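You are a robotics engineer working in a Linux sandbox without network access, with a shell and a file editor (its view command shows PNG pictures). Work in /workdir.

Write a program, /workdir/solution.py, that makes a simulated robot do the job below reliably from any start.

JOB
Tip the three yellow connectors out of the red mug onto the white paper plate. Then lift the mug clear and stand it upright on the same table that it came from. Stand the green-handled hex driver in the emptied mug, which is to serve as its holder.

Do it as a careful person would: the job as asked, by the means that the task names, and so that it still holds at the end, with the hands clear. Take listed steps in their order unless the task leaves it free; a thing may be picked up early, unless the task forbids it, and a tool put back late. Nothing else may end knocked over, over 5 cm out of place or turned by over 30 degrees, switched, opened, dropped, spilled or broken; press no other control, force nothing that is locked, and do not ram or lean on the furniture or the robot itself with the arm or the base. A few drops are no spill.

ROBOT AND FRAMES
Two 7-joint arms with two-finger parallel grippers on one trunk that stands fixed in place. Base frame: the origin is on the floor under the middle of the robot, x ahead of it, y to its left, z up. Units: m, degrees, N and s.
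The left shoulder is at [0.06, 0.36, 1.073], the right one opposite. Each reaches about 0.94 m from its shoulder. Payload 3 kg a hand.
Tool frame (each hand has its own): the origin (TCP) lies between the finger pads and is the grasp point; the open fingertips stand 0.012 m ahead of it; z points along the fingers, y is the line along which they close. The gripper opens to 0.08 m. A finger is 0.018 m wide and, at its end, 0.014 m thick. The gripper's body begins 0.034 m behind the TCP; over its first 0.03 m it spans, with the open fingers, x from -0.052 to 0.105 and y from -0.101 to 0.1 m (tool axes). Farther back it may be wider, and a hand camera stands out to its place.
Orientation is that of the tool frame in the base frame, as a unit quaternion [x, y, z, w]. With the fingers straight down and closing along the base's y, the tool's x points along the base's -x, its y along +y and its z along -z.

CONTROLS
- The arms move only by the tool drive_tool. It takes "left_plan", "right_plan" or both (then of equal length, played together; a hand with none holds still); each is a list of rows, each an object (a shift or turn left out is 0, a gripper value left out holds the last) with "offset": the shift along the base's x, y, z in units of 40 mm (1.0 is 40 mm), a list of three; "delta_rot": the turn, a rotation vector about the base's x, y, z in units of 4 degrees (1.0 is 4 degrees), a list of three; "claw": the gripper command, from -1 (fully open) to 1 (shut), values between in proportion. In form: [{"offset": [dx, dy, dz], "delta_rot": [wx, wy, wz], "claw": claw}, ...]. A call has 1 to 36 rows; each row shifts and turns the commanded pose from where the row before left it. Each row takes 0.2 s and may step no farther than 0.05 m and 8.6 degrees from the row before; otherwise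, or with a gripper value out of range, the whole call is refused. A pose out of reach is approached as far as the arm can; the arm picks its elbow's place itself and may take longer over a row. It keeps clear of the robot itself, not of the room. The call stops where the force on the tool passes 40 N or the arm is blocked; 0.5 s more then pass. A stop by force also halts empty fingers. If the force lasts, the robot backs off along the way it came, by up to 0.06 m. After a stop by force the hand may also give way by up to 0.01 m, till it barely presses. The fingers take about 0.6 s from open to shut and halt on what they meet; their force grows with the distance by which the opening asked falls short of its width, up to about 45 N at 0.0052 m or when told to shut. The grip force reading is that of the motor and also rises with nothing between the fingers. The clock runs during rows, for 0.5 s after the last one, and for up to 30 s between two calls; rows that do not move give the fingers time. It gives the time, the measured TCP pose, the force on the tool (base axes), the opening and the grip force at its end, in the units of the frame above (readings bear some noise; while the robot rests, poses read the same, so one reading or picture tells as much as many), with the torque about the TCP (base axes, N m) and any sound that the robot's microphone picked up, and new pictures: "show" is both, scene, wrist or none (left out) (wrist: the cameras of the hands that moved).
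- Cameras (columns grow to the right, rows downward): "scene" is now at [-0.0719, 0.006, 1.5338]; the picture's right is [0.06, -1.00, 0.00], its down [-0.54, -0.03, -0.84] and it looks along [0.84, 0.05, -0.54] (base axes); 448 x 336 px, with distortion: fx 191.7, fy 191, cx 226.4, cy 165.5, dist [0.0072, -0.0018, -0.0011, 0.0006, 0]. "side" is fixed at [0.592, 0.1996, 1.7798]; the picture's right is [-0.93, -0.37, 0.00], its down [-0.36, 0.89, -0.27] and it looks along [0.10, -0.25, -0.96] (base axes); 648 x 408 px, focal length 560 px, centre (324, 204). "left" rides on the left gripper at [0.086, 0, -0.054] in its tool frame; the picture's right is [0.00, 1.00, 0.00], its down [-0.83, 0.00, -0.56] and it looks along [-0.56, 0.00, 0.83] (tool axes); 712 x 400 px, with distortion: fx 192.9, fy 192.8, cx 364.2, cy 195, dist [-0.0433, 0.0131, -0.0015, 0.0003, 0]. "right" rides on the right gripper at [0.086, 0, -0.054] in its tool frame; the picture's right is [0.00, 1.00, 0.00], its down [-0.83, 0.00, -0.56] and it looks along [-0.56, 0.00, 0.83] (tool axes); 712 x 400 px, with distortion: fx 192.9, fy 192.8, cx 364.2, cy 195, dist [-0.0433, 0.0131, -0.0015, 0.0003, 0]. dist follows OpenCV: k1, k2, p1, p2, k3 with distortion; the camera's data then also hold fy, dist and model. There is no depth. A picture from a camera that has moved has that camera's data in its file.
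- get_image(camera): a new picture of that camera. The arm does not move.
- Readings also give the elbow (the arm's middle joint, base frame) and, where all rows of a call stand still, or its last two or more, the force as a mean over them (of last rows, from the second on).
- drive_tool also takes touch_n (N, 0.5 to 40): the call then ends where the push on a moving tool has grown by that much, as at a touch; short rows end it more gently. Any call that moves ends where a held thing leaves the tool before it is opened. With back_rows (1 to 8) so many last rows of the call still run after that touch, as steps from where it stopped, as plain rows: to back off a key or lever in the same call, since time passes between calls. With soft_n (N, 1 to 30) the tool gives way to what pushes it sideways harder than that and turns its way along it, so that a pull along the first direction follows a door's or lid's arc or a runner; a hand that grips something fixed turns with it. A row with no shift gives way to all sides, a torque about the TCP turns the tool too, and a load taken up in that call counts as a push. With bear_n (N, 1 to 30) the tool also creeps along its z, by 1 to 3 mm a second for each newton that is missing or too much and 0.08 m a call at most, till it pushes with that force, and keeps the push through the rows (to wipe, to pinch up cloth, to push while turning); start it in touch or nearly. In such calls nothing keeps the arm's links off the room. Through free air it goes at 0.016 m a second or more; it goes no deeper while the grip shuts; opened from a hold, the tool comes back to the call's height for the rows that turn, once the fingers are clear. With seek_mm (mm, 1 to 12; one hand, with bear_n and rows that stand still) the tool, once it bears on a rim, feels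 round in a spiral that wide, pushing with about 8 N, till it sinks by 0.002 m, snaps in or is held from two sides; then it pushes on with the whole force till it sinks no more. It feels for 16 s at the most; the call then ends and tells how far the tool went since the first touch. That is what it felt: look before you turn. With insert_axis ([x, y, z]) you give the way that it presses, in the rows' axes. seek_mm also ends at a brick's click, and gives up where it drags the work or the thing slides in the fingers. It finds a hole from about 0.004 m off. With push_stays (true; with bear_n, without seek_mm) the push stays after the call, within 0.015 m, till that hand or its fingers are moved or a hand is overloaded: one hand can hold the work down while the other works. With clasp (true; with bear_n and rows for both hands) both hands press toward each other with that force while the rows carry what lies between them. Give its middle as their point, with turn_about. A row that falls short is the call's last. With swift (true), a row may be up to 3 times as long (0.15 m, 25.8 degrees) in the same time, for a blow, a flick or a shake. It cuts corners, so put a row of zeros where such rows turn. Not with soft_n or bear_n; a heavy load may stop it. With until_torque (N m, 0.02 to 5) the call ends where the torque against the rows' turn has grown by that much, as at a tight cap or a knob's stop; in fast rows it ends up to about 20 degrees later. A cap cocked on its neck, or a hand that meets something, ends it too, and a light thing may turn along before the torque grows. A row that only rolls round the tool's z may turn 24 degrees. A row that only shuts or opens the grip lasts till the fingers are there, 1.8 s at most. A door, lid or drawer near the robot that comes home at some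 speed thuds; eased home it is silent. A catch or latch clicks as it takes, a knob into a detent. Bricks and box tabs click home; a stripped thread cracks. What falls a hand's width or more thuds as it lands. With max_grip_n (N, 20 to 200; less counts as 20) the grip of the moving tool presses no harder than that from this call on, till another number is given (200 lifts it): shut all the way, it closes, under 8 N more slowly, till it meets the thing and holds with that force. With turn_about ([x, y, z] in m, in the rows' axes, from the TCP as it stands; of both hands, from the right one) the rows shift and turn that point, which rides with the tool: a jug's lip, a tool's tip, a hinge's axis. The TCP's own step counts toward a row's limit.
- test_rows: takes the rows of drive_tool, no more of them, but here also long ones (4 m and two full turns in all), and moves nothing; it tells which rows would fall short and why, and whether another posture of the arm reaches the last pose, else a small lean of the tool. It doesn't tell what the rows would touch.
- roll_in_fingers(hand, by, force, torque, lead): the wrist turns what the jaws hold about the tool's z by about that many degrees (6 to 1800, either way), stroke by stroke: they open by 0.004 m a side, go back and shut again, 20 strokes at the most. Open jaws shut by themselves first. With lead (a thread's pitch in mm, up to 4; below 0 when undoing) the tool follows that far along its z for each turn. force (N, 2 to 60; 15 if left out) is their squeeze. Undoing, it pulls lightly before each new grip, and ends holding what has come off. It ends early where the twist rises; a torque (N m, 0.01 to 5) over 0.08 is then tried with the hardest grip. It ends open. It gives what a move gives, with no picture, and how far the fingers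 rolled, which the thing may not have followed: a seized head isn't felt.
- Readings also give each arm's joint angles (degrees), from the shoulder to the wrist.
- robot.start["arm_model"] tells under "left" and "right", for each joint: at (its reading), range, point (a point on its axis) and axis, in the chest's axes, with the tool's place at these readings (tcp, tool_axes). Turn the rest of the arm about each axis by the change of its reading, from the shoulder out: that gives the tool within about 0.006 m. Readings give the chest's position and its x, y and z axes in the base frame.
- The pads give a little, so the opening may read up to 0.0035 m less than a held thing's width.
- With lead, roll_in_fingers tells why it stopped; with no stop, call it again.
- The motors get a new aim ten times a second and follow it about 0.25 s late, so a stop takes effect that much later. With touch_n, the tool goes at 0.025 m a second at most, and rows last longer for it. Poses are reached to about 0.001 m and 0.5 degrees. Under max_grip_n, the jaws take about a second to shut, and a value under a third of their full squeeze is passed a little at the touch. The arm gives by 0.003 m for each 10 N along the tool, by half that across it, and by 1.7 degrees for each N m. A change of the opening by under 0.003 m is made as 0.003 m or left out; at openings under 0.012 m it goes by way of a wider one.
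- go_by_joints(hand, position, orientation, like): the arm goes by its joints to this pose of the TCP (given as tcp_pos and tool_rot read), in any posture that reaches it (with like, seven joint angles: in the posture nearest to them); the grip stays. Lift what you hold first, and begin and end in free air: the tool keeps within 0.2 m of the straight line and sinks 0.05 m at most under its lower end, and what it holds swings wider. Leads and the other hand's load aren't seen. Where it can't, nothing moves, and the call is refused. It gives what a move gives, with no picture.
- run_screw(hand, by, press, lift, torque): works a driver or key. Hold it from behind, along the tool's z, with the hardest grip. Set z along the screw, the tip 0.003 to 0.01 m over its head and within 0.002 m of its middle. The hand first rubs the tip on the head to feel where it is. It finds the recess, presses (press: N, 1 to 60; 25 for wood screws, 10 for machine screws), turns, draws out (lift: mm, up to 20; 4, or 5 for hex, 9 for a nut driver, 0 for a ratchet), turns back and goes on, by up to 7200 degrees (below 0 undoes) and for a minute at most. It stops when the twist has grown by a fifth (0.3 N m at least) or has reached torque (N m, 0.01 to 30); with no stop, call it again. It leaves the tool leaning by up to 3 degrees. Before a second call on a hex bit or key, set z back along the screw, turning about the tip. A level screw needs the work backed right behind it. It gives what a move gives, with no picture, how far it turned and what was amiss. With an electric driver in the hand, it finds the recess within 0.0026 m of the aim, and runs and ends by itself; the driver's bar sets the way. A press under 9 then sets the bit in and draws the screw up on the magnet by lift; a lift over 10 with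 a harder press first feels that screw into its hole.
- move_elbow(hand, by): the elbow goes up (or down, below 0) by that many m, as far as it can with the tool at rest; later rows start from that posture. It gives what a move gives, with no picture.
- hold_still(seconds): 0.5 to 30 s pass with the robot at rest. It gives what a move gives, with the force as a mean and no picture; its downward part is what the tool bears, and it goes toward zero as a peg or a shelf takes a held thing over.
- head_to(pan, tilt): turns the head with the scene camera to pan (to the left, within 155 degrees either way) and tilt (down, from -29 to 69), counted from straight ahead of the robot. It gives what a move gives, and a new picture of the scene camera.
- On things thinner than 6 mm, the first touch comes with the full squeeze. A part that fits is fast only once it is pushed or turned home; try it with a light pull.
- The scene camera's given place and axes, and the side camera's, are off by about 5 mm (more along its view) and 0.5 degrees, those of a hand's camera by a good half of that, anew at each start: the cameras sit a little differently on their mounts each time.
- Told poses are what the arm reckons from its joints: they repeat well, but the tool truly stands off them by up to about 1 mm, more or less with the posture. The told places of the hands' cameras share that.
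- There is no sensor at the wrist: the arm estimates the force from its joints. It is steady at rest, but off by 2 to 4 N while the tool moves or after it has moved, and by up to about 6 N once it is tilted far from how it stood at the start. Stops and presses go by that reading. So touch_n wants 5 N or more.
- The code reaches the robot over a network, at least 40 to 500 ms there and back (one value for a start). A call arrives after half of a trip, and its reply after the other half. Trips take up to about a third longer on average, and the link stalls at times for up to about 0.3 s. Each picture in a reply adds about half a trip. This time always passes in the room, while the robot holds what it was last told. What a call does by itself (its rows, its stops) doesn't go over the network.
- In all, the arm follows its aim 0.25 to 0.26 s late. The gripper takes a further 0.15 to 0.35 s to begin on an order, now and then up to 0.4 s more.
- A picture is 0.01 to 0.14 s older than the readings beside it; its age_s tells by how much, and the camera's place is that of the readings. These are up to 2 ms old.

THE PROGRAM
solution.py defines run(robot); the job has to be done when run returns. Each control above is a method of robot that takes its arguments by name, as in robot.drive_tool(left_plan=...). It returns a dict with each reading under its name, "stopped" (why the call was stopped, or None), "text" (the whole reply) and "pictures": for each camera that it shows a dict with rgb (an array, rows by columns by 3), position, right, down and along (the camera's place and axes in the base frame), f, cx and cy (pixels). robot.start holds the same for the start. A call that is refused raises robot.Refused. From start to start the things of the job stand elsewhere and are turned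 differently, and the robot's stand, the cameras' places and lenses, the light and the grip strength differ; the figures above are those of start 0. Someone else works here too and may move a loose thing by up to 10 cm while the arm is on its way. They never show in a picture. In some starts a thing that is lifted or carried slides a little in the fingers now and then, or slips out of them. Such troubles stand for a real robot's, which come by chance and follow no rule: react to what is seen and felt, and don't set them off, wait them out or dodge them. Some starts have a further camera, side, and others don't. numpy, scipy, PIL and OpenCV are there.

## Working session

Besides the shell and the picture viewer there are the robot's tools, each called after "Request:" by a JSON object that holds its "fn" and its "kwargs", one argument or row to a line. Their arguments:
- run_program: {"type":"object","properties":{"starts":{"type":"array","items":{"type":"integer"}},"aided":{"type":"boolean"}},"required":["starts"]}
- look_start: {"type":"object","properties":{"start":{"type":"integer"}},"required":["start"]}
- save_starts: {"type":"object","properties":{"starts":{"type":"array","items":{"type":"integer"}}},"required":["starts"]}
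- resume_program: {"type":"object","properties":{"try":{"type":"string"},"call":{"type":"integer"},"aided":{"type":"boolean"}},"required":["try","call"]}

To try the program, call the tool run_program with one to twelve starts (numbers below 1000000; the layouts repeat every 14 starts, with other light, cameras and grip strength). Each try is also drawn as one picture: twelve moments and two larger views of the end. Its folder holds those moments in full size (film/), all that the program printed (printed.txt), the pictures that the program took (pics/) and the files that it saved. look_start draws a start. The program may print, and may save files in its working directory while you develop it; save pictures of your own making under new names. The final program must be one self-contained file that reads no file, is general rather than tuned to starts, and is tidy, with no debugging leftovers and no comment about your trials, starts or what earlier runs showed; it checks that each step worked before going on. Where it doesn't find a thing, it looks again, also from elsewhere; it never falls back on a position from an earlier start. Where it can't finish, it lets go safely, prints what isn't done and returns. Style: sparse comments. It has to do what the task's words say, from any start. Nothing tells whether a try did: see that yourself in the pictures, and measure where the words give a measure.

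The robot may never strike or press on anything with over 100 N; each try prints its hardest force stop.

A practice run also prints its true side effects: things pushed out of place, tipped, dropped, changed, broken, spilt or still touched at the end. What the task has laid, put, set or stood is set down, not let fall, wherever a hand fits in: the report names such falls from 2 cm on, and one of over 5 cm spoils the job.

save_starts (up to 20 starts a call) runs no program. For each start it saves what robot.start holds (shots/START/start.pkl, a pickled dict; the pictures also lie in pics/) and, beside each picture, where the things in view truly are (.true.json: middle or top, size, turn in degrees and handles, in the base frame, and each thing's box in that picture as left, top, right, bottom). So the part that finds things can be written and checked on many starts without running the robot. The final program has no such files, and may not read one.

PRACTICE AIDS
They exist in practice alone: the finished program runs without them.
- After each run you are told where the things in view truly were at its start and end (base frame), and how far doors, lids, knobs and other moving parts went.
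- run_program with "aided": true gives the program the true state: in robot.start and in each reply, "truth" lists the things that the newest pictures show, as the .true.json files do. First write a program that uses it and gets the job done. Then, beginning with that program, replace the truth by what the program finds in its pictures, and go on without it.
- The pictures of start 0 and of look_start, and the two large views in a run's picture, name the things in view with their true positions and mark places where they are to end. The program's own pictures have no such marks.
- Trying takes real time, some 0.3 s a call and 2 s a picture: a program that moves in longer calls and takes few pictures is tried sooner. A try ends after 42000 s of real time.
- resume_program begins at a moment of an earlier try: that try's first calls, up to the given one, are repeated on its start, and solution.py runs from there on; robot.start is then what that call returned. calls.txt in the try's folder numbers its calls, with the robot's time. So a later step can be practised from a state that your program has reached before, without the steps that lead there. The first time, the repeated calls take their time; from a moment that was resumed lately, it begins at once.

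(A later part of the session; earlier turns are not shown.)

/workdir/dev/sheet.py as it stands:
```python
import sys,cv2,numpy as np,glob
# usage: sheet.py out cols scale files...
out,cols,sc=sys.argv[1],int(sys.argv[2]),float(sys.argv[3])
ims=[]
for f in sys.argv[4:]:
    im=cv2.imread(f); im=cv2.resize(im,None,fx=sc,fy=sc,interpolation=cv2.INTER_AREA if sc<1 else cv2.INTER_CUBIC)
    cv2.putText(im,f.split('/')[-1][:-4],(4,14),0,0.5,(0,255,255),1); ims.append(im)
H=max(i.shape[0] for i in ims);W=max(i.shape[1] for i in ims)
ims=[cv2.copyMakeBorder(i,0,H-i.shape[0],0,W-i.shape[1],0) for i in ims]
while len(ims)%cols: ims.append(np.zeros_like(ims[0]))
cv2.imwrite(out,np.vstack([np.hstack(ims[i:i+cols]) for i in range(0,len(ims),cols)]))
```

Request:
{"fn": "run_program", "kwargs": {
  "starts": [248,249,250,251,252,253,254,255,256,257,258,259]
}}

```text
start 248: the program ran to its end; ended at 142 s after 95 calls; force stops 0; side effects: none; picture: runs/058_start248/film.png
truly, at the start (base frame, m): mug middle [0.692, 0.07, 0.787], turned 180.0 degrees; paper plate middle [0.748, -0.133, 0.749], turned 3.0 degrees; power connector middle [0.696, 0.062, 0.751], turned 0.0 degrees; power connector middle [0.724, 0.062, 0.751], turned 0.0 degrees; power connector middle [0.71, 0.085, 0.751], turned 0.0 degrees; second window-side table top top [0.975, 0.413, 0.74], turned -88.0 degrees; hex driver middle [0.84, 0.206, 0.748], turned 13.0 degrees
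truly, at the end (base frame, m): mug middle [0.692, 0.059, 0.787], turned 180.0 degrees; paper plate middle [0.748, -0.133, 0.749], turned 3.0 degrees; power connector middle [0.723, -0.172, 0.749], turned 59.0 degrees; power connector middle [0.775, -0.132, 0.753], turned 126.0 degrees; power connector middle [0.726, -0.135, 0.749], turned 13.0 degrees; second window-side table top top [0.975, 0.413, 0.74], turned -88.0 degrees; hex driver middle [0.71, 0.044, 0.82], turned 90.0 degrees; tool pouch middle [0.937, 0.023, 0.791], turned 90.0 degrees

start 249: the program ran to its end; ended at 199 s after 115 calls; force stops 0; side effects: none; picture: runs/058_start249/film.png
truly, at the start (base frame, m): mug middle [0.642, 0.02, 0.787], turned 180.0 degrees; paper plate middle [0.727, -0.301, 0.749], turned -72.0 degrees; power connector middle [0.646, 0.012, 0.751], turned 0.0 degrees; power connector middle [0.674, 0.012, 0.751], turned 0.0 degrees; power connector middle [0.66, 0.035, 0.751], turned 0.0 degrees; second window-side table top top [0.925, 0.363, 0.74], turned -88.0 degrees; hex driver middle [0.831, 0.28, 0.748], turned -100.0 degrees; tool pouch middle [0.887, -0.027, 0.791], turned 90.0 degrees
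truly, at the end (base frame, m): mug middle [0.644, 0.021, 0.787], turned -179.0 degrees; paper plate middle [0.727, -0.301, 0.749], turned -72.0 degrees; power connector middle [0.688, -0.307, 0.749], turned -23.0 degrees; power connector middle [0.754, -0.327, 0.749], turned 119.0 degrees; power connector middle [0.734, -0.277, 0.749], turned -22.0 degrees; second window-side table top top [0.925, 0.363, 0.74], turned -88.0 degrees; hex driver middle [0.663, 0.006, 0.82], turned 88.0 degrees; tool pouch middle [0.887, -0.027, 0.791], turned 90.0 degrees
Setback: the driver is not where it was

start 250: the program ran to its end; ended at 244 s after 150 calls; force stops 0; side effects: none; picture: runs/058_start250/film.png
truly, at the start (base frame, m): mug middle [0.642, -0.03, 0.787], turned 180.0 degrees; paper plate middle [0.7, -0.296, 0.749], turned -90.0 degrees; power connector middle [0.646, -0.038, 0.751], turned 0.0 degrees; power connector middle [0.674, -0.038, 0.751], turned 0.0 degrees; power connector middle [0.66, -0.015, 0.751], turned 0.0 degrees; second window-side table top top [0.925, 0.313, 0.74], turned -88.0 degrees; hex driver middle [0.837, 0.125, 0.748], turned 43.0 degrees; slim can middle [0.782, 0.466, 0.807], turned 55.0 degrees
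truly, at the end (base frame, m): mug middle [0.639, -0.028, 0.787], turned -179.0 degrees; paper plate middle [0.7, -0.296, 0.749], turned -90.0 degrees; power connector middle [0.721, -0.323, 0.749], turned 87.0 degrees; power connector middle [0.686, -0.284, 0.749], turned 41.0 degrees; power connector middle [0.653, -0.314, 0.749], turned 54.0 degrees; second window-side table top top [0.925, 0.313, 0.74], turned -88.0 degrees; hex driver middle [0.886, 0.113, 0.748], turned 42.0 degrees; slim can middle [0.782, 0.466, 0.807], turned 55.0 degrees; slim can middle [0.876, 0.541, 0.807], turned 13.0 degrees
Setback: the driver is not where it was
Setback: the hand cannot get at the driver
Setback: the hand cannot get at the driver
Setback: the hand cannot get at the driver
Setback: the hand cannot get at the driver
Setback: the hand cannot get at the driver
Setback: the hand cannot get at the driver
Setback: the hand cannot get at the driver
Setback: the hand cannot get at the driver
Setback: the hand cannot get at the driver
Not done: standing the driver in the mug.

start 251: the program ran to its end; ended at 140 s after 93 calls; force stops 0; side effects: none; picture: runs/058_start251/film.png
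truly, at the start (base frame, m): mug middle [0.642, 0.02, 0.787], turned 180.0 degrees; paper plate middle [0.678, -0.297, 0.749], turned 165.0 degrees; power connector middle [0.646, 0.012, 0.751], turned 0.0 degrees; power connector middle [0.674, 0.012, 0.751], turned 0.0 degrees; power connector middle [0.66, 0.035, 0.751], turned 0.0 degrees; second window-side table top top [0.925, 0.363, 0.74], turned -88.0 degrees; hex driver middle [0.742, 0.219, 0.748], turned 40.0 degrees
truly, at the end (base frame, m): mug middle [0.638, 0.016, 0.787], turned -178.0 degrees; paper plate middle [0.678, -0.297, 0.749], turned 165.0 degrees; power connector middle [0.638, -0.317, 0.749], turned -25.0 degrees; power connector middle [0.695, -0.276, 0.749], turned 79.0 degrees; power connector middle [0.671, -0.322, 0.753], turned -52.0 degrees; second window-side table top top [0.925, 0.363, 0.74], turned -88.0 degrees; hex driver middle [0.656, 0.001, 0.82], turned 93.0 degrees; tool pouch middle [0.887, -0.027, 0.791], turned 90.0 degrees

start 252: the program ran to its end; ended at 172 s after 97 calls; force stops 0; side effects: none; picture: runs/058_start252/film.png
truly, at the start (base frame, m): mug middle [0.692, 0.07, 0.787], turned 180.0 degrees; paper plate middle [0.712, -0.14, 0.749], turned -76.0 degrees; power connector middle [0.696, 0.062, 0.751], turned 0.0 degrees; power connector middle [0.724, 0.062, 0.751], turned 0.0 degrees; power connector middle [0.71, 0.085, 0.751], turned 0.0 degrees; second window-side table top top [0.975, 0.413, 0.74], turned -88.0 degrees; hex driver middle [0.811, 0.21, 0.748], turned -59.0 degrees
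truly, at the end (base frame, m): mug middle [0.694, 0.067, 0.787], turned -179.0 degrees; paper plate middle [0.712, -0.14, 0.749], turned -76.0 degrees; power connector middle [0.687, -0.133, 0.749], turned 34.0 degrees; power connector middle [0.743, -0.134, 0.749], turned 53.0 degrees; power connector middle [0.715, -0.129, 0.749], turned 99.0 degrees; second window-side table top top [0.975, 0.413, 0.74], turned -88.0 degrees; hex driver middle [0.713, 0.053, 0.82], turned 88.0 degrees; tool pouch middle [0.937, 0.023, 0.791], turned 90.0 degrees

start 253: the program ran to its end; ended at 296 s after 149 calls; force stops 0; side effects: none; picture: runs/058_start253/film.png
truly, at the start (base frame, m): mug middle [0.642, -0.03, 0.787], turned 180.0 degrees; paper plate middle [0.735, -0.366, 0.749], turned 95.0 degrees; power connector middle [0.646, -0.038, 0.751], turned 0.0 degrees; power connector middle [0.674, -0.038, 0.751], turned 0.0 degrees; power connector middle [0.66, -0.015, 0.751], turned 0.0 degrees; second window-side table top top [0.925, 0.313, 0.74], turned -88.0 degrees; hex driver middle [0.762, 0.095, 0.748], turned 143.0 degrees
truly, at the end (base frame, m): mug middle [0.631, -0.027, 0.787], turned -177.0 degrees; paper plate middle [0.735, -0.366, 0.749], turned 95.0 degrees; power connector middle [0.704, -0.382, 0.749], turned 5.0 degrees; power connector middle [0.764, -0.419, 0.749], turned 178.0 degrees; power connector middle [0.753, -0.348, 0.749], turned -49.0 degrees; second window-side table top top [0.925, 0.313, 0.74], turned -88.0 degrees; hex driver middle [0.65, -0.041, 0.82], turned 90.0 degrees; tool pouch middle [0.887, -0.077, 0.791], turned 90.0 degrees
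Setback: the driver is not where it was
Setback: the left arm fell short:

start 254: the program ran to its end; ended at 238 s after 150 calls; force stops 0; side effects: none; picture: runs/058_start254/film.png
truly, at the start (base frame, m): mug middle [0.642, 0.02, 0.787], turned 180.0 degrees; paper plate middle [0.676, -0.209, 0.749], turned 0.0 degrees; power connector middle [0.646, 0.012, 0.751], turned 0.0 degrees; power connector middle [0.674, 0.012, 0.751], turned 0.0 degrees; power connector middle [0.66, 0.035, 0.751], turned 0.0 degrees; second window-side table top top [0.925, 0.363, 0.74], turned -88.0 degrees; hex driver middle [0.818, 0.191, 0.748], turned 125.0 degrees; slim can middle [0.782, 0.516, 0.807], turned 55.0 degrees
truly, at the end (base frame, m): mug middle [0.643, 0.021, 0.787], turned -179.0 degrees; paper plate middle [0.676, -0.209, 0.749], turned -1.0 degrees; power connector middle [0.646, -0.262, 0.749], turned 95.0 degrees; power connector middle [0.669, -0.27, 0.753], turned -177.0 degrees; power connector middle [0.68, -0.181, 0.749], turned 101.0 degrees; second window-side table top top [0.925, 0.363, 0.74], turned -88.0 degrees; hex driver middle [0.661, 0.007, 0.82], turned 92.0 degrees; tool pouch middle [0.887, -0.027, 0.791], turned 90.0 degrees
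Setback: it slipped out of the fingers
Setback: it slipped out of the fingers

start 255: the program ran to its end; ended at 176 s after 119 calls; force stops 0; side effects: none; picture: runs/058_start255/film.png
truly, at the start (base frame, m): mug middle [0.642, 0.07, 0.787], turned 180.0 degrees; paper plate middle [0.664, -0.185, 0.749], turned 85.0 degrees; power connector middle [0.646, 0.062, 0.751], turned 0.0 degrees; power connector middle [0.66, 0.085, 0.751], turned 0.0 degrees; second window-side table top top [0.925, 0.413, 0.74], turned -88.0 degrees; hex driver middle [0.813, 0.389, 0.748], turned 129.0 degrees
truly, at the end (base frame, m): mug middle [0.64, 0.071, 0.787], turned -179.0 degrees; paper plate middle [0.664, -0.185, 0.749], turned 85.0 degrees; power connector middle [0.608, -0.203, 0.749], turned -1.0 degrees; power connector middle [0.666, -0.173, 0.753], turned 28.0 degrees; power connector middle [0.689, -0.183, 0.749], turned 82.0 degrees; second window-side table top top [0.925, 0.413, 0.74], turned -88.0 degrees; hex driver middle [0.658, 0.056, 0.82], turned 89.0 degrees; tool pouch middle [0.887, 0.023, 0.791], turned 90.0 degrees
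Setback: it slipped out of the fingers

start 256: the program ran to its end; ended at 136 s after 93 calls; force stops 0; side effects: none; picture: runs/058_start256/film.png
truly, at the start (base frame, m): mug middle [0.642, 0.02, 0.787], turned 180.0 degrees; paper plate middle [0.669, -0.264, 0.749], turned 69.0 degrees; power connector middle [0.646, 0.012, 0.751], turned 0.0 degrees; power connector middle [0.674, 0.012, 0.751], turned 0.0 degrees; power connector middle [0.66, 0.035, 0.751], turned 0.0 degrees; second window-side table top top [0.925, 0.363, 0.74], turned -88.0 degrees; hex driver middle [0.659, 0.316, 0.748], turned -4.0 degrees; slim can middle [0.782, 0.516, 0.807], turned 55.0 degrees
truly, at the end (base frame, m): mug middle [0.643, 0.021, 0.787], turned 179.0 degrees; paper plate middle [0.669, -0.264, 0.749], turned 69.0 degrees; power connector middle [0.691, -0.273, 0.749], turned 65.0 degrees; power connector middle [0.661, -0.266, 0.749], turned 63.0 degrees; power connector middle [0.643, -0.273, 0.749], turned 33.0 degrees; second window-side table top top [0.925, 0.363, 0.74], turned -88.0 degrees; hex driver middle [0.66, 0.006, 0.82], turned 90.0 degrees; tool pouch middle [0.887, -0.027, 0.791], turned 90.0 degrees

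start 257: the program ran to its end; ended at 175 s after 113 calls; force stops 0; side effects: none; picture: runs/058_start257/film.png
truly, at the start (base frame, m): mug middle [0.642, -0.03, 0.787], turned 180.0 degrees; paper plate middle [0.669, -0.229, 0.749], turned 95.0 degrees; power connector middle [0.646, -0.038, 0.751], turned 0.0 degrees; power connector middle [0.674, -0.038, 0.751], turned 0.0 degrees; power connector middle [0.66, -0.015, 0.751], turned 0.0 degrees; second window-side table top top [0.925, 0.313, 0.74], turned -88.0 degrees; hex driver middle [0.621, 0.374, 0.748], turned -4.0 degrees
truly, at the end (base frame, m): mug middle [0.638, -0.029, 0.787], turned -178.0 degrees; paper plate middle [0.669, -0.229, 0.749], turned 95.0 degrees; power connector middle [0.614, -0.246, 0.749], turned 140.0 degrees; power connector middle [0.678, -0.22, 0.753], turned 13.0 degrees; power connector middle [0.654, -0.235, 0.749], turned 23.0 degrees; second window-side table top top [0.925, 0.313, 0.74], turned -88.0 degrees; hex driver middle [0.656, -0.044, 0.82], turned 92.0 degrees; tool pouch middle [0.887, -0.077, 0.791], turned 90.0 degrees
Setback: the driver is not where it was

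start 258: the program ran to its end; ended at 178 s after 93 calls; force stops 0; side effects: none; picture: runs/058_start258/film.png
truly, at the start (base frame, m): mug middle [0.642, 0.02, 0.787], turned 180.0 degrees; paper plate middle [0.685, -0.198, 0.749], turned 99.0 degrees; power connector middle [0.646, 0.012, 0.751], turned 0.0 degrees; power connector middle [0.674, 0.012, 0.751], turned 0.0 degrees; power connector middle [0.66, 0.035, 0.751], turned 0.0 degrees; second window-side table top top [0.925, 0.363, 0.74], turned -88.0 degrees; hex driver middle [0.608, 0.324, 0.748], turned -62.0 degrees; slim can middle [0.782, 0.516, 0.807], turned 55.0 degrees
truly, at the end (base frame, m): mug middle [0.64, 0.02, 0.787], turned -178.0 degrees; paper plate middle [0.685, -0.198, 0.749], turned 99.0 degrees; power connector middle [0.7, -0.177, 0.749], turned -95.0 degrees; power connector middle [0.659, -0.252, 0.749], turned 92.0 degrees; power connector middle [0.605, -0.219, 0.756], turned 20.0 degrees; second window-side table top top [0.925, 0.363, 0.74], turned -88.0 degrees; hex driver middle [0.659, 0.006, 0.82], turned 89.0 degrees; tool pouch middle [0.887, -0.027, 0.791], turned 90.0 degrees

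start 259: the program ran to its end; ended at 170 s after 113 calls; force stops 0; side effects: none; picture: runs/058_start259/film.png
truly, at the start (base frame, m): mug middle [0.642, 0.02, 0.787], turned 180.0 degrees; paper plate middle [0.68, -0.243, 0.749], turned -83.0 degrees; power connector middle [0.646, 0.012, 0.751], turned 0.0 degrees; power connector middle [0.674, 0.012, 0.751], turned 0.0 degrees; power connector middle [0.66, 0.035, 0.751], turned 0.0 degrees; second window-side table top top [0.925, 0.363, 0.74], turned -88.0 degrees; hex driver middle [0.754, 0.215, 0.748], turned -124.0 degrees; slim can middle [0.782, 0.516, 0.807], turned 55.0 degrees
truly, at the end (base frame, m): mug middle [0.642, 0.021, 0.787], turned -179.0 degrees; paper plate middle [0.68, -0.243, 0.749], turned -83.0 degrees; power connector middle [0.671, -0.249, 0.749], turned 106.0 degrees; power connector middle [0.695, -0.25, 0.749], turned 38.0 degrees; power connector middle [0.681, -0.225, 0.753], turned -133.0 degrees; second window-side table top top [0.925, 0.363, 0.74], turned -88.0 degrees; hex driver middle [0.661, 0.006, 0.82], turned 89.0 degrees; tool pouch middle [0.887, -0.027, 0.791], turned 90.0 degrees
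Setback: the driver is not where it was
```

View /workdir/runs/058_start250/film.png

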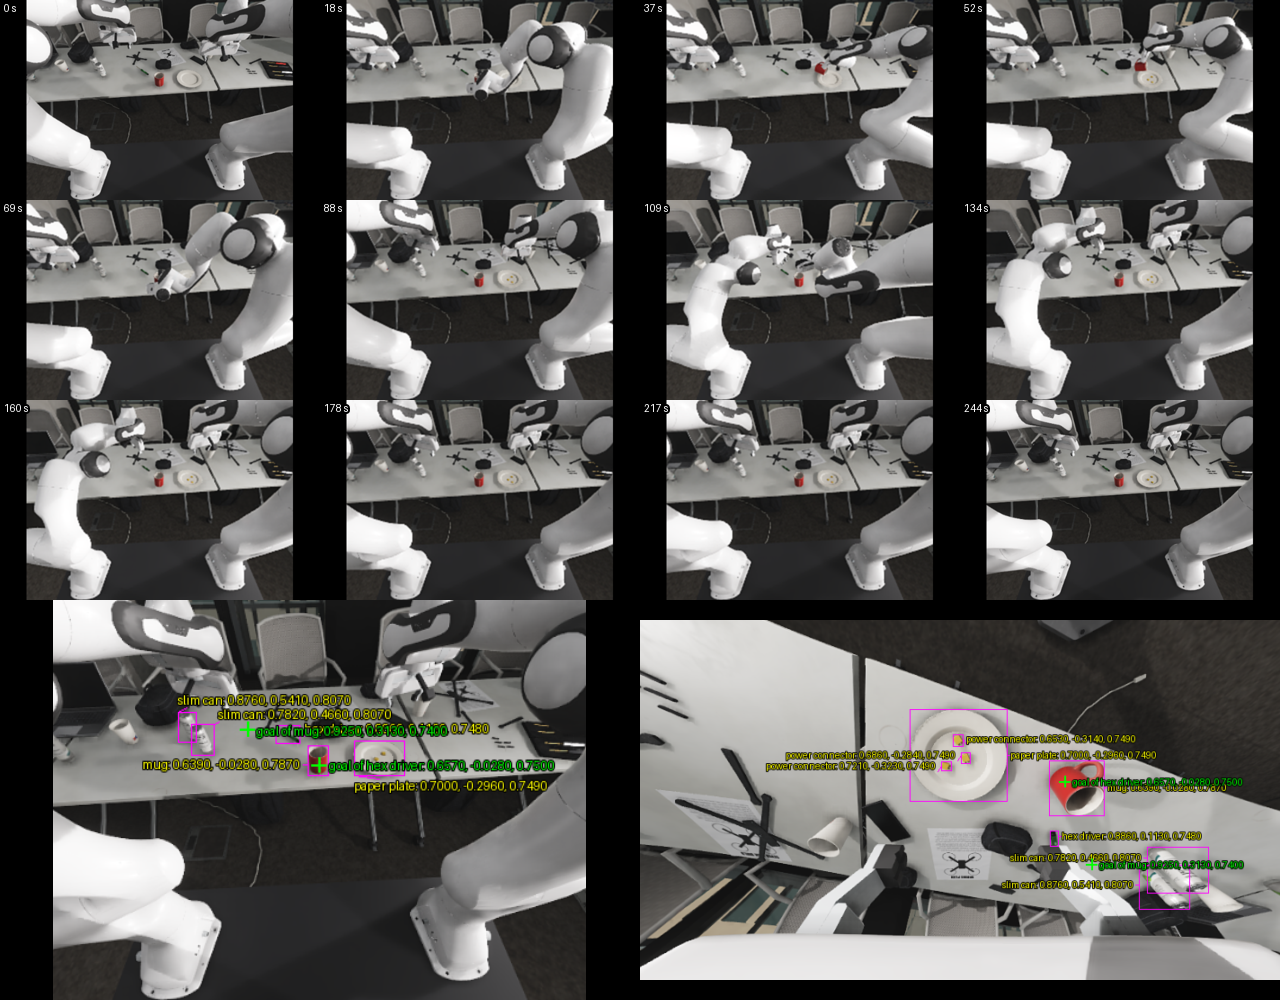

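```bash
cd /workdir && sed -n 1000,1412p solution.py
```

```text
                loop = np.append(arm.pose.backed(-0.007).p[:2], self.table + LOOP_HEIGHT)
                arm.shift([loop], step=0.003, touch=8)
                self.let_go(arm)
                return
            way = dragging(self.free_spot())
            arm.move(arm.route(way[0], self.table + 0.125), step=0.02, swing=4)
            arm.move(way[1:], step=0.005, touch=20)
        raise Setback("the mug hangs on the fingers")

    def check_plate(self, view, mug):
        view.open[view.outline(mug.place(MUG_BODY * [1.08, 1.08, 1.02]))] = 0
        plate = self.spot_plate([view])
        if plate is None or flat_distance(plate, self.plate) > 0.04:
            raise Setback("the plate is not where it was")
        self.plate = plate

    def pour(self, arm, aim, yaw, upright):
        for first, last in ((0, 4), (4, 7), (7, 9)):
            if first < 5:
                self.check_plate(arm.view, arm.pose @ arm.held)
            way = carrying(self.mug, self.plate + aim, yaw, upright)
            self.way_back = way[round(8 * upright):][::-1]
            arm.carry(way[first:last], step=0.02, swing=5)
            if not self.check_hold(arm):
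                raise Setback("the mug has slid in the fingers")
        self.tipped = True
        for tilt, swing in ((102, 1.5), (111, 0.9), (120, 0.9), (128, 0.9), (115, 4), (136, 4)):
            arm.carry([pouring(self.plate + aim, yaw, tilt)], step=0.005, swing=swing)
            self.check_hold(arm)
            mug = arm.pose @ arm.held
            swung_back = mug.tilt() < tilt - 18
            if (tilt > 115 or swung_back) and not yellow_in_mug(arm.view, mug):
                return
            if swung_back:
                break
        raise Setback("a connector stays in the mug")

    def free_spot(self):
        """Bare table near the mug's first place, clear of the plate, and with room to pick up the driver."""
        def cost(spot):
            crowding = 0 if self.driver is None else max(0.17 - flat_distance(spot, self.driver.p), 0)
            lacking = max(PLATE_R + MUG_R + 0.025 - flat_distance(spot, self.plate),
                          MUG_R + 0.01 - self.clutter.margin(spot), 0.075 - self.clutter.inside(spot), 0)
            return flat_distance(spot, self.home) + 1.5 * crowding + 20 * lacking

        return min(level_grid(np.append(self.home[:2], self.table), 0.12, 0.01).reshape(-1, 3), key=cost)

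    def put_mug(self, arm):
        """Lift the held mug clear, bring it back upright and stand it on a free spot."""
        mug = arm.pose @ arm.held
        if mug.tilt() > 20:
            arm.move([arm.pose + 0.015 * Z], step=0.008)
            reached = int(np.argmin([np.linalg.norm(pose.p - mug.p) for pose in self.way_back]))
            for first in range(reached, len(self.way_back), 2):
                self.check_hold(arm)
                arm.carry([pose + 0.015 * Z for pose in self.way_back[first:first + 2]], step=0.02, swing=5)
        self.check_hold(arm)
        self.driver = self.spot_driver([arm.view]) or self.driver
        goal = Pose(self.free_spot(), self.facing)
        arm.carry([goal + (CARRY_HEIGHT + 0.005) * Z], step=0.02, swing=5)
        self.check_hold(arm)
        arm.carry([goal + 0.012 * Z], step=0.008, swing=3)
        self.set_mug_down(arm)

    def set_mug_down(self, arm):
        mug, grasp = arm.pose @ arm.held, arm.held.inverse().p
        way = settling(mug, self.table)
        if mug.tilt() > 8:
            arm.shift([pose.place(grasp) for pose in way], step=0.004, touch=15)
        if not arm.shift([way[-1].place(grasp) - 0.015 * Z], step=0.002, touch=5):
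            raise Setback("the mug has not met the table")
        self.mug = way[-1]
        self.let_go(arm)

    def mug_is_empty(self):
        arm = self.arms_by_side(self.mug.p[1] > 0)[0]
        view = self.look_at(arm, self.mug.p, 45 * arm.side, 88, 0.26)
        self.park(arm)
        return not yellow_in_mug(view, self.mug)

    def empty_mug(self):
        for lookout in LOOKOUTS:
            views = self.survey()
            settled = self.mug.tilt() < 1 and flat_distance(self.mug.p, self.plate) > PLATE_R + MUG_R - 0.008
            if settled and self.plate_home is not None:
                if not self.attempt(self.restore_plate, 3, self.recover):
                    print("Not done: sliding the plate back to its place.")
                self.plate_home = None
                self.clear_hands()
                continue
            if settled and self.tipped and self.mug_is_empty():
                return
            plan = settled and self.plan_pour()
            if plan:
                arm, grip, *manner = plan
                self.take_mug(arm, grip, views)
                self.pour(arm, *manner)
            elif settled and abs(azimuth(self.mug.R[:, 0])) < 15 and flat_distance(self.mug.p, self.free_spot()) < 0.02:
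                self.park_both(*lookout)  # From elsewhere, a way that seemed blocked may show as free.
                continue
            else:
                arm, grip, way = self.plan_move()
                self.take_mug(arm, grip, views)
                self.way_back, self.facing = way, way[-1].R
            self.put_mug(arm)
            self.clear_hands()
        raise Setback("the mug does not come empty")

    # The plate and the connectors

    def restore_plate(self):
        """Draw the plate back by the wall of its well."""
        arm = self.arms_by_side(self.plate[1] > self.mug.p[1])[0]
        for _ in range(3):
            views = [self.look_at(arm, self.plate, yaw, 72, 0.28) for yaw in (-50, 50)]
            self.plate = self.search("plate", self.spot_plate, views)
            shift, patches = self.plate_home - self.plate, find_connectors(views[-1], self.plate)
            if np.linalg.norm(shift) < 0.02:
                return
            if flat_distance(self.mug.p, self.plate_home) < PLATE_R + MUG_R:
                break
            spots = [self.plate + 0.05 * heading(azimuth(shift) + side) for side in (0, 20, -20, 40, -40)]
            spot = max(spots, key=lambda spot: min([0.03] + [flat_distance(spot, place) for place, _ in patches]))
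            self.sweep(arm, spot + 0.005 * Z, shift + 0.005 * unit(shift), views)
        raise Setback("the plate does not slide back")

    def check_connectors(self):
        """Count them on the plate; bring back any that lies beside it, and level a pile that may hide one."""
        arm, views = self.arms_by_side(self.plate[1] > self.mug.p[1])[0], []
        for yaw, slope in ((0, 72), (60, 40), (0, 40), (-50, 72), (-60, 40), (30, 40), (50, 72), (0, 88)):
            views = views[-2:] + [self.look_at(arm, self.plate, yaw, slope, 0.28)]
            self.plate = self.search("plate", self.spot_plate, views[-1:])
            patches = find_connectors(views[-1], self.plate)
            self.plated = [place for place, count in patches if flat_distance(place, self.plate) < PLATE_R
                           for _ in range(count)]
            if len(self.plated) >= CONNECTORS:
                return
            strays = [place for place, _ in patches if flat_distance(place, self.plate) >= PLATE_R]
            if strays and len(views) > 1:
                self.take_connector(arm, min(strays, key=lambda place: flat_distance(place, self.plate)), views)
                self.lay_connector(arm)
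                views = []
        if views and self.plated:
            pile = np.append(self.plated[0][:2], self.table + PILE_HEIGHT)
            across = 0.036 * heading(azimuth(self.plate - pile) + 65)
            self.sweep(arm, pile - across, 2 * across, views)
        raise Setback("not all connectors show on the plate")

    def reach_down(self, arm, places, clutter):
        """Poses with the fingertips at these places and the hand turned so as to have the most room."""
        def room(poses):
            return min(clutter.room(pose.place(HAND)) for pose in poses)

        options = [[Pose(place + FINGERTIP * Z, turn(Z, yaw) @ turn(Y, lean) @ DOWN) for place in places]
                   for lean in (0, 20, -20) for yaw in range(-180, 180, 15)]
        best = max((poses for poses in options if arm.chain.reaches(poses + [poses[0] + 0.15 * Z], 10)),
                   key=lambda poses: min(room(poses), 0.025) - poses[0].R[2, 2] / 20, default=None)
        if best is None or room(best) < 0.004:
            raise Setback("the hand has no room to reach down")
        return best

    def sweep(self, arm, place, shift, views):
        """Draw the shut fingertips along from a place over the plate."""
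        disc = self.plate + np.vstack([circle(radius) for radius in (0.03, WELL_R, PLATE_R)])
        clutter = Clutter(views, self.table, disc, solid_mug(self.mug))
        start, end = self.reach_down(arm, [place, place + shift], clutter)
        arm.grip(0)
        self.travel(arm, start + 0.04 * Z)
        arm.move([start, end], step=0.005, touch=8)
        arm.move([arm.pose + 0.04 * Z], step=0.02)
        arm.grip(AJAR)

    def take_connector(self, arm, place, views):
        known = np.vstack([solid_mug(self.mug), self.plate + circle(PLATE_R, PLATE_H, 120)])
        goal, = self.reach_down(arm, [np.append(place[:2], self.table)], Clutter(views, self.table, place[None], known))
        arm.grip(AJAR)
        self.travel(arm, goal + 0.06 * Z)
        seen = [place for place, _ in find_connectors(arm.look(), np.append(goal.p[:2], self.table))
                if flat_distance(place, goal.p) < 0.025]
        if not seen:
            raise Setback("the stray connector is not where it was")
        goal.p[:2] = min(seen, key=lambda place: flat_distance(place, goal.p))[:2]
        if arm.move([goal + 0.06 * Z, goal + 0.01 * Z], step=0.01, touch=8):
            raise Setback("the hand met something above the connector")
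        arm.move([goal + -0.005 * Z], step=0.002, touch=5)
        arm.grip(0)
        if not 0.005 < arm.opening < 0.025:
            arm.grip(AJAR)
            raise Setback("the fingers missed the connector")
        arm.hold(CONNECTOR_POINTS, arm.pose.inverse() @ Pose(np.append(goal.p[:2], self.table)))
        arm.move([arm.pose + 0.03 * Z], step=0.01)

    def lay_connector(self, arm):
        spots = np.vstack([self.plate, self.plate + circle(WELL_R - 0.025, 0, 12)])
        spot = max(spots, key=lambda spot: min((flat_distance(spot, place) for place in self.plated), default=0))
        goal = Pose(spot + 0.004 * Z) @ arm.held.inverse()
        self.travel(arm, goal + 0.025 * Z)
        arm.move([goal + -0.005 * Z], step=0.003, touch=5)
        self.let_go(arm, arm.opening + 0.008)

    # The driver

    def plan_insertion(self, arm, grip):
        """The heading in which the hand can put the driver into the mug with this grip, if there is one."""
        if grip.p[0] > 0:
            return None
        held, mug = pinched(grip.inverse()), cKDTree(solid_mug(self.mug))
        for yaw in -arm.side * np.array([90, 75, 105, 60, 120]):
            poses = [driver @ held.inverse() for driver in inserting(self.mug, yaw)]
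            points = np.vstack([pose.place(HOUSING) for pose in poses])
            gap = mug.query(points, distance_upper_bound=0.02)[0].min()
            if (points[:, 2].min() > self.table + 0.025 and gap > 0.012
                    and self.clear_round_mug(poses) and arm.chain.reaches(poses[::2], 10)):
                return yaw
        return None

    def grip_room(self, arm, driver, grip):
        """The room round the hand at this grip, or 0 where the arm cannot take it."""
        pose = driver @ grip
        room = self.clutter.room(pose.place(HAND))
        return room if room > 0.004 and arm.chain.reaches([pose, pose + HOVER * Z], 5) else 0.0

    def plan_driver(self, arm):
        """A grip, and the heading for the insertion, or None where the driver has to be laid elsewhere first."""
        def cost(option):
            plainness, grip = option
            cramping = np.interp(self.clutter.room((self.driver @ grip).place(HAND)), (0, 0.012, 0.035), (14, 3.5, 0))
            return plainness + cramping + 2 * self.failures_at(self.driver @ grip)

        grips = [grip for _, grip in sorted(driver_grips(), key=cost) if self.grip_room(arm, self.driver, grip)]
        direct = (grip for grip in grips[:60]
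                  if self.grip_room(arm, self.driver, grip) > 0.013 and self.plan_insertion(arm, grip) is not None)
        for grip in itertools.chain(direct, grips):
            if arm.can_follow(arm.route(self.driver @ grip + HOVER * Z, self.table + TALLEST) + [self.driver @ grip]):
                return grip, self.plan_insertion(arm, grip)
        raise Setback("the hand cannot get at the driver")

    def take_driver(self, arm, grip):
        self.failed_grips.append(self.driver @ grip)
        arm.grip(AJAR)
        self.travel(arm, self.driver @ grip + HOVER * Z)
        expected, driver = self.driver, find_driver(arm.look(), self.table)
        if driver is None or flat_distance(driver.place(DRIVER_POINTS), expected.place(DRIVER_POINTS)).max() > 0.03:
            raise Setback("the driver is not where it was")
        self.driver, goal = driver, driver @ grip
        arm.move([goal + HOVER * Z])
        for height in (0.065, 0.03, 0.012):
            if arm.move([goal + height * Z], step=0.02, touch=8):
                raise Setback("the hand met something above the driver")
            if not driver_lies_at(arm.look(), driver):
                raise Setback("the driver is not where it was")
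        arm.move([goal + -0.005 * Z], step=0.002, touch=5)
        for _ in range(3):
            arm.grip(0)
            if arm.opening < 2 * GRIP_R + 0.001:
                break
            arm.grip(arm.opening + 0.006)
        if not 0.013 < arm.opening < 2 * GRIP_R + 0.001:
            arm.grip(AJAR)
            raise Setback("the fingers missed the driver")
        self.failed_grips.pop()
        arm.hold(DRIVER_POINTS, pinched(arm.pose.inverse() @ self.driver))
        inward = self.off_the_edge(arm)
        arm.move([arm.pose + 0.004 * Z, arm.pose + 0.01 * Z + inward, arm.pose + 0.03 * Z + inward], step=0.01)

    def off_the_edge(self, arm):
        """The shift that brings the driver's grip well over the table as it is lifted."""
        def cost(shift):
            cramped = self.clutter.room((arm.pose + shift).place(HAND)) < 0.015 and shift.any()
            return cramped + np.linalg.norm(shift) + 3 * max(0.08 - self.clutter.inside(self.driver.p + shift), 0)

        return min(level_grid(np.zeros(3), 0.08, 0.02).reshape(-1, 3).round(3), key=cost)

    def lay_driver(self, arm):
        """Lay the held driver down where the plainest grip will be easy."""
        plain, grip = min(driver_grips(), key=lambda option: option[0])[1], arm.held.inverse()
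        places = [(np.linalg.norm(shift) + abs(yaw) / 1000, Pose(self.driver.p + shift, turn(Z, yaw) @ self.driver.R))
                  for shift in level_grid(np.zeros(3), 0.15, 0.03).reshape(-1, 3) for yaw in range(-90, 91, 30)]

        def suits(place):
            return (self.clutter.margin(place.place(DRIVER_POINTS)) > 0.04 and self.grip_room(arm, place, grip) > 0.015
                    and self.grip_room(arm, place, plain) > 0.035 and arm.chain.reaches([place @ plain], 20))

        goal = next((place for _, place in sorted(places, key=lambda pair: pair[0]) if suits(place)), self.driver)
        self.travel(arm, goal @ grip + 0.06 * Z)
        arm.move([goal @ grip + -0.005 * Z], step=0.004, touch=5)
        self.driver = goal
        self.let_go(arm)

    def watch_driver(self, arm):
        helper = self.other(arm)
        for _ in range(3):
            held = measure_held_driver(helper.look(), arm.pose, arm.held)
            if held is not None:
                arm.held = held
                return helper.view
            helper.move([helper.pose + 0.04 * Z])
        raise Setback("the driver does not show in the fingers")

    def insert_driver(self, arm, yaw):
        self.travel(arm, inserting(self.mug, yaw)[0] @ arm.held.inverse())
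        for _ in range(5):
            mug, overlap = fit_standing_mug([self.watch_driver(arm)], self.mug)
            if overlap < 0.6 or flat_distance(mug.p, self.mug.p) > 0.03:
                raise Setback("the mug is not where it was")
            self.mug, way = mug, inserting(mug, yaw)
            tip = (arm.pose @ arm.held).place(TIP * X)
            if np.linalg.norm(tip - way[1].place(TIP * X)) < 0.008:
                break
            arm.carry(way[:2] if flat_distance(tip, mug.p) > 0.02 else way[1:2], step=0.015, swing=4)
        else:
            raise Setback("the driver's tip does not stay over the mug")
        if arm.carry(way[2:3], step=0.01, swing=4, touch=8):
            raise Setback("the driver met something on its way in")
        arm.held = measure_held_driver(self.other(arm).look(), arm.pose, arm.held) or arm.held
        if not arm.carry(way[3:4], step=0.01, swing=4, touch=8):
            arm.carry([way[4] + -0.008 * Z], step=0.002, touch=5)
        if (arm.pose @ arm.held).place(TIP * X)[2] > self.table + MUG_FLOOR + 0.02:
            raise Setback("the driver has not reached the mug's floor")
        self.let_go(arm)

    def stand_driver(self):
        views = self.look()
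        self.mug = self.search("mug", self.spot_mug, views)
        if self.mug.tilt() > 1:
            self.empty_mug()
        elif driver_stands_in(views, self.mug):
            return
        self.driver = self.search("driver", self.spot_driver, views)
        arm, helper = self.arms_by_side(self.driver.p[1] > self.mug.p[1] - 0.05)
        self.park(helper)
        for _ in range(3):
            arm.grip(OPEN)
            bearing = azimuth(self.driver.p - arm.chain.points[0])
            close = [self.look_at(arm, self.driver.p, bearing + yaw * arm.side, 62, 0.3) for yaw in (40, -40)]
            self.driver = self.search("driver", self.spot_driver, close)
            self.clutter = Clutter(views + close, self.table, self.driver.place(DRIVER_POINTS), solid_mug(self.mug))
            grip, yaw = self.plan_driver(arm)
            if yaw is not None:
                break
            self.take_driver(arm, grip)
            self.lay_driver(arm)
        else:
            raise Setback("the driver does not come to lie within an easy grip")
        self.travel(helper, watching(self.mug.p + 0.17 * Z, yaw + 110 * arm.side, 25, 0.34))
        self.take_driver(arm, grip)
        self.insert_driver(arm, yaw)
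        arm.move([arm.raised(arm.pose, self.table + 0.2)])
        arm.grip(OPEN)
        views = [self.look_at(arm, self.mug.p + MUG_H * Z, -60 * arm.side, 55, 0.3), helper.look()]
        self.mug = self.search("mug", self.spot_mug, views)
        if self.mug.tilt() > 1 or not driver_stands_in(views, self.mug):
            raise Setback("the driver does not stand in the mug")

    # Running

    def clear_hands(self):
        for arm in self.arms:
            if arm.load is None and arm.opening <= SHUT:
                self.unhook(arm)
            if arm.load is MUG_POINTS:
                self.put_mug(arm)
            elif arm.load is DRIVER_POINTS:
                self.lay_driver(arm)
            elif arm.load is CONNECTOR_POINTS:
                self.lay_connector(arm)
            elif self.table and arm.pose.lowest(HAND) < self.table + MUG_H:
                if arm.opening > SHUT:
                    arm.grip(max(arm.opening, AJAR))
                arm.move([arm.pose.backed(0.06)], step=0.012)
        self.park_both()
        for arm in self.arms:
            if arm.opening < OPEN - 0.002:
                arm.grip(OPEN)

    def lower_loads(self):
        """Set down what the hands hold just where it is."""
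        for arm in self.arms:
            if arm.load is not None:
                lowest = (arm.pose @ arm.held).lowest(arm.load)
                way_down = min(lowest + 0.05, arm.pose.lowest(HOUSING) - 0.002) - self.table
                arm.move([arm.pose + -way_down * Z], step=0.004, touch=5)
                self.let_go(arm)

    def recover(self):
        for arm in self.arms:
            if arm.wary:
                self.attempt(lambda: self.make_way(arm), 1)
        if not self.attempt(self.clear_hands, 2):
            self.attempt(self.lower_loads, 2)
            self.attempt(self.clear_hands, 2)

    def attempt(self, step, tries, remedy=None):
        for _ in range(tries):
            try:
                step()
                return True
            except (Setback, self.robot.Refused) as why:
                print(f"Setback: {why}")
            if remedy:
                remedy()
        return False


def run(robot):
    job = Job(robot)
    if not job.attempt(job.empty_mug, 8, job.recover):
        print("Not done: emptying the mug and standing it down, and standing the driver in it.")
        return
    if not job.attempt(job.check_connectors, 4, job.recover):
        print("Not done: getting all three connectors onto the plate.")
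    if not job.attempt(job.stand_driver, 10, job.recover):
        print("Not done: standing the driver in the mug.")
```

```bash
cd /workdir && cut -c1-170 runs/058_start250/calls.txt | sed -n 55,110p; ls runs/058_start250/pics | grep png | tail -60 | tr '\n' ' '; echo; cut -c1-200 runs/058_start253/calls.txt | sed -n 60,150p
```

```text
55 87.8 s get_image
56 88.2 s get_image
57 88.5 s get_image
58 90.6 s drive_tool
59 91.5 s drive_tool
60 94.2 s drive_tool
61 94.3 s get_image
62 98.0 s drive_tool
63 98.2 s get_image
64 100.2 s test_rows
65 102.9 s drive_tool
66 104.2 s drive_tool
67 108.7 s drive_tool
68 108.8 s get_image
69 109.9 s drive_tool
70 112.3 s drive_tool
71 112.5 s get_image
72 114.7 s drive_tool
73 114.9 s get_image
74 115.9 s drive_tool
75 117.6 s drive_tool
76 120.3 s drive_tool
77 124.1 s drive_tool
78 125.4 s drive_tool
79 125.5 s get_image
80 125.9 s get_image
81 127.0 s drive_tool
82 129.9 s drive_tool
83 130.0 s get_image
84 133.7 s drive_tool
85 133.8 s get_image
86 138.4 s drive_tool
87 138.6 s get_image
88 138.9 s get_image
89 140.0 s drive_tool
90 142.9 s drive_tool
91 143.1 s get_image
92 146.7 s drive_tool
93 146.8 s get_image
94 151.6 s drive_tool
95 151.8 s get_image
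96 152.1 s get_image
97 153.2 s drive_tool
98 156.2 s drive_tool
99 156.4 s get_image
100 160.0 s drive_tool
101 160.2 s get_image
102 164.5 s drive_tool
103 164.7 s get_image
104 164.9 s get_image
105 166.1 s drive_tool
106 169.0 s drive_tool
107 169.2 s get_image
108 172.8 s drive_tool
109 172.9 s get_image
110 177.5 s drive_tool
019_right.png 023_right.png 026_right.png 028_right.png 031_right.png 033_right.png 036_right.png 038_right.png 040_right.png 043_right.png 045_right.png 048_right.png 050_right.png 061_left.png 062_right.png 065_right.png 069_right.png 070_left.png 071_right.png 076_left.png 078_left.png 085_left.png 088_left.png 091_left.png 098_left.png 099_right.png 102_left.png 105_left.png 107_left.png 108_right.png 112_left.png 114_left.png 117_left.png 118_right.png 121_left.png 124_left.png 126_left.png 127_right.png 131_left.png 133_left.png 135_left.png 136_right.png 140_left.png 142_left.png 145_left.png 146_right.png 149_left.png 151_left.png 154_left.png 155_right.png 158_left.png 160_left.png 163_left.png 164_right.png 167_left.png 169_left.png 172_left.png 173_right.png 176_left.png 178_left.png 
60 85.2 s drive_tool
61 85.3 s get_image
62 88.7 s drive_tool
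63 88.8 s get_image
64 90.3 s test_rows
65 92.9 s drive_tool
66 94.2 s drive_tool
67 100.0 s drive_tool
68 100.0 s get_image
69 101.6 s drive_tool
70 104.0 s drive_tool
71 104.0 s get_image
72 104.9 s drive_tool
73 106.4 s drive_tool
74 112.4 s drive_tool
75 114.9 s drive_tool
76 116.1 s drive_tool
77 116.1 s get_image
78 116.3 s get_image
79 117.2 s drive_tool
80 119.9 s drive_tool
81 120.0 s get_image
82 123.4 s drive_tool
83 123.5 s get_image
84 125.6 s test_rows
85 128.2 s drive_tool
86 129.3 s drive_tool
87 134.3 s drive_tool
88 134.3 s get_image
89 135.2 s drive_tool
90 137.5 s drive_tool
91 137.5 s get_image
92 139.6 s drive_tool
93 139.6 s get_image
94 141.0 s drive_tool
95 141.0 s get_image
96 143.7 s drive_tool
97 145.0 s drive_tool
98 146.4 s drive_tool
99 150.6 s drive_tool
100 153.9 s drive_tool
101 163.8 s drive_tool
102 167.9 s drive_tool
103 169.1 s drive_tool
104 172.6 s drive_tool
105 183.1 s drive_tool
106 188.5 s drive_tool
107 190.8 s drive_tool
108 192.1 s drive_tool
109 192.2 s get_image
110 192.3 s get_image
111 193.3 s drive_tool
112 202.6 s drive_tool
113 202.6 s get_image
114 209.1 s drive_tool
115 209.1 s get_image
116 211.1 s test_rows
117 213.7 s drive_tool
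118 215.0 s drive_tool
119 222.8 s drive_tool
120 226.8 s drive_tool
121 226.8 s get_image
122 227.7 s drive_tool
123 230.0 s drive_tool
124 230.1 s get_image
125 232.1 s drive_tool
126 232.2 s get_image
127 233.5 s drive_tool
128 233.8 s get_image
129 236.3 s drive_tool
130 237.6 s drive_tool
131 239.4 s drive_tool
132 251.3 s drive_tool
133 259.0 s drive_tool
134 264.8 s drive_tool
135 264.8 s get_image
136 267.0 s drive_tool
137 267.1 s get_image
138 270.2 s drive_tool
139 270.4 s get_image
140 272.7 s drive_tool
141 274.9 s drive_tool
142 276.1 s drive_tool
143 279.7 s drive_tool
144 282.5 s drive_tool
145 283.8 s drive_tool
146 291.6 s drive_tool
147 296.1 s drive_tool
148 296.2 s get_image
149 296.3 s get_image
```

```bash
cd /workdir && ls dev && sed -n 1,80p dev/data.py && cat dev/pic_at.py && python dev/sheet.py view/s250.png 2 1.0 runs/058_start250/pics/{098_left,099_right,102_left,105_left,091_left,088_left}.png
```

```text
E.pkl
base.py
cam.py
data.py
drop.py
e1.py
e2.py
e3.py
e4.py
f1.py
f2.py
grips.py
grips2.py
hook.py
hookfilm.py
hull.py
k1.py
kin.py
lookouts.py
m1.py
m2.py
mont.py
odd.py
pic_at.py
probe.py
resume.py
sheet.py
solution_047.py
solution_052.py
solution_054.py
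solution_v10.py
src_v1
src_v10
src_v2
src_v3
src_v4
src_v5
src_v6
src_v7
src_v8
src_v9
stat.py
stat2.py
sub.py
t1.py
t10.py
t11.py
t12.py
t2.py
t3.py
t4.py
t5.py
t6.py
t7.py
t8.py
t9.py
t_186.py
t_200.py
t_244.py
t_area.py
t_fallen.py
t_hull.py
t_ins.py
t_lies.py
t_margin.py
t_pad.py
t_reach.py
t_reach2.py
t_red.py
t_rim.py
t_stand.py
t_swing.py
t_swing2.py
t_swing3.py
t_swing4.py
t_way.py
truth.py
import pickle,json,glob,sys,numpy as np
def src(*names):
    g={}
    for f in sorted(glob.glob('/workdir/src/*.py')):
        if not names or f.split('/')[-1][0] in names: exec(compile(open(f).read(),f,'exec'),g)
    return g
def start(s):
    d=pickle.load(open(f'/workdir/shots/{s}/start.pkl','rb')); th={}
    for f in glob.glob(f'/workdir/shots/{s}/pics/*.true.json'):
        for t in json.load(open(f))['things']: th[t['name']]=t
    return d,th
def picture(f):
    import cv2
    p=json.load(open(f[:-4]+'.json')); p['rgb']=cv2.imread(f)[...,::-1].copy(); return p
def tool_of(p,g):
    from scipy.spatial.transform import Rotation
    A=np.array([p['right'],p['down'],p['along']]); s,c=0.5613,0.8276
    B=np.array([[0,1,0],[-c,0,-s],[-s,0,c]]); R=Rotation.from_matrix(A.T@B).as_matrix()
    return g['Pose'](np.array(p['position'])-R@[0.0865,0,-0.0535],R)
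import sys,glob,re
def pic(run,call,hand='right'):
    L=[l.split() for l in open(f'runs/{run}/calls.txt')]
    n=sum(1 for l in L[:call] if l[-1]=='get_image')
    P=sorted(p for p in glob.glob(f'runs/{run}/pics/*.png') if not p.split('/')[-1].startswith('000'))
    return P[n-1]
if __name__=='__main__':
    print(' '.join(pic(a.split(':')[0],int(a.split(':')[1])) for a in sys.argv[1:]))
```

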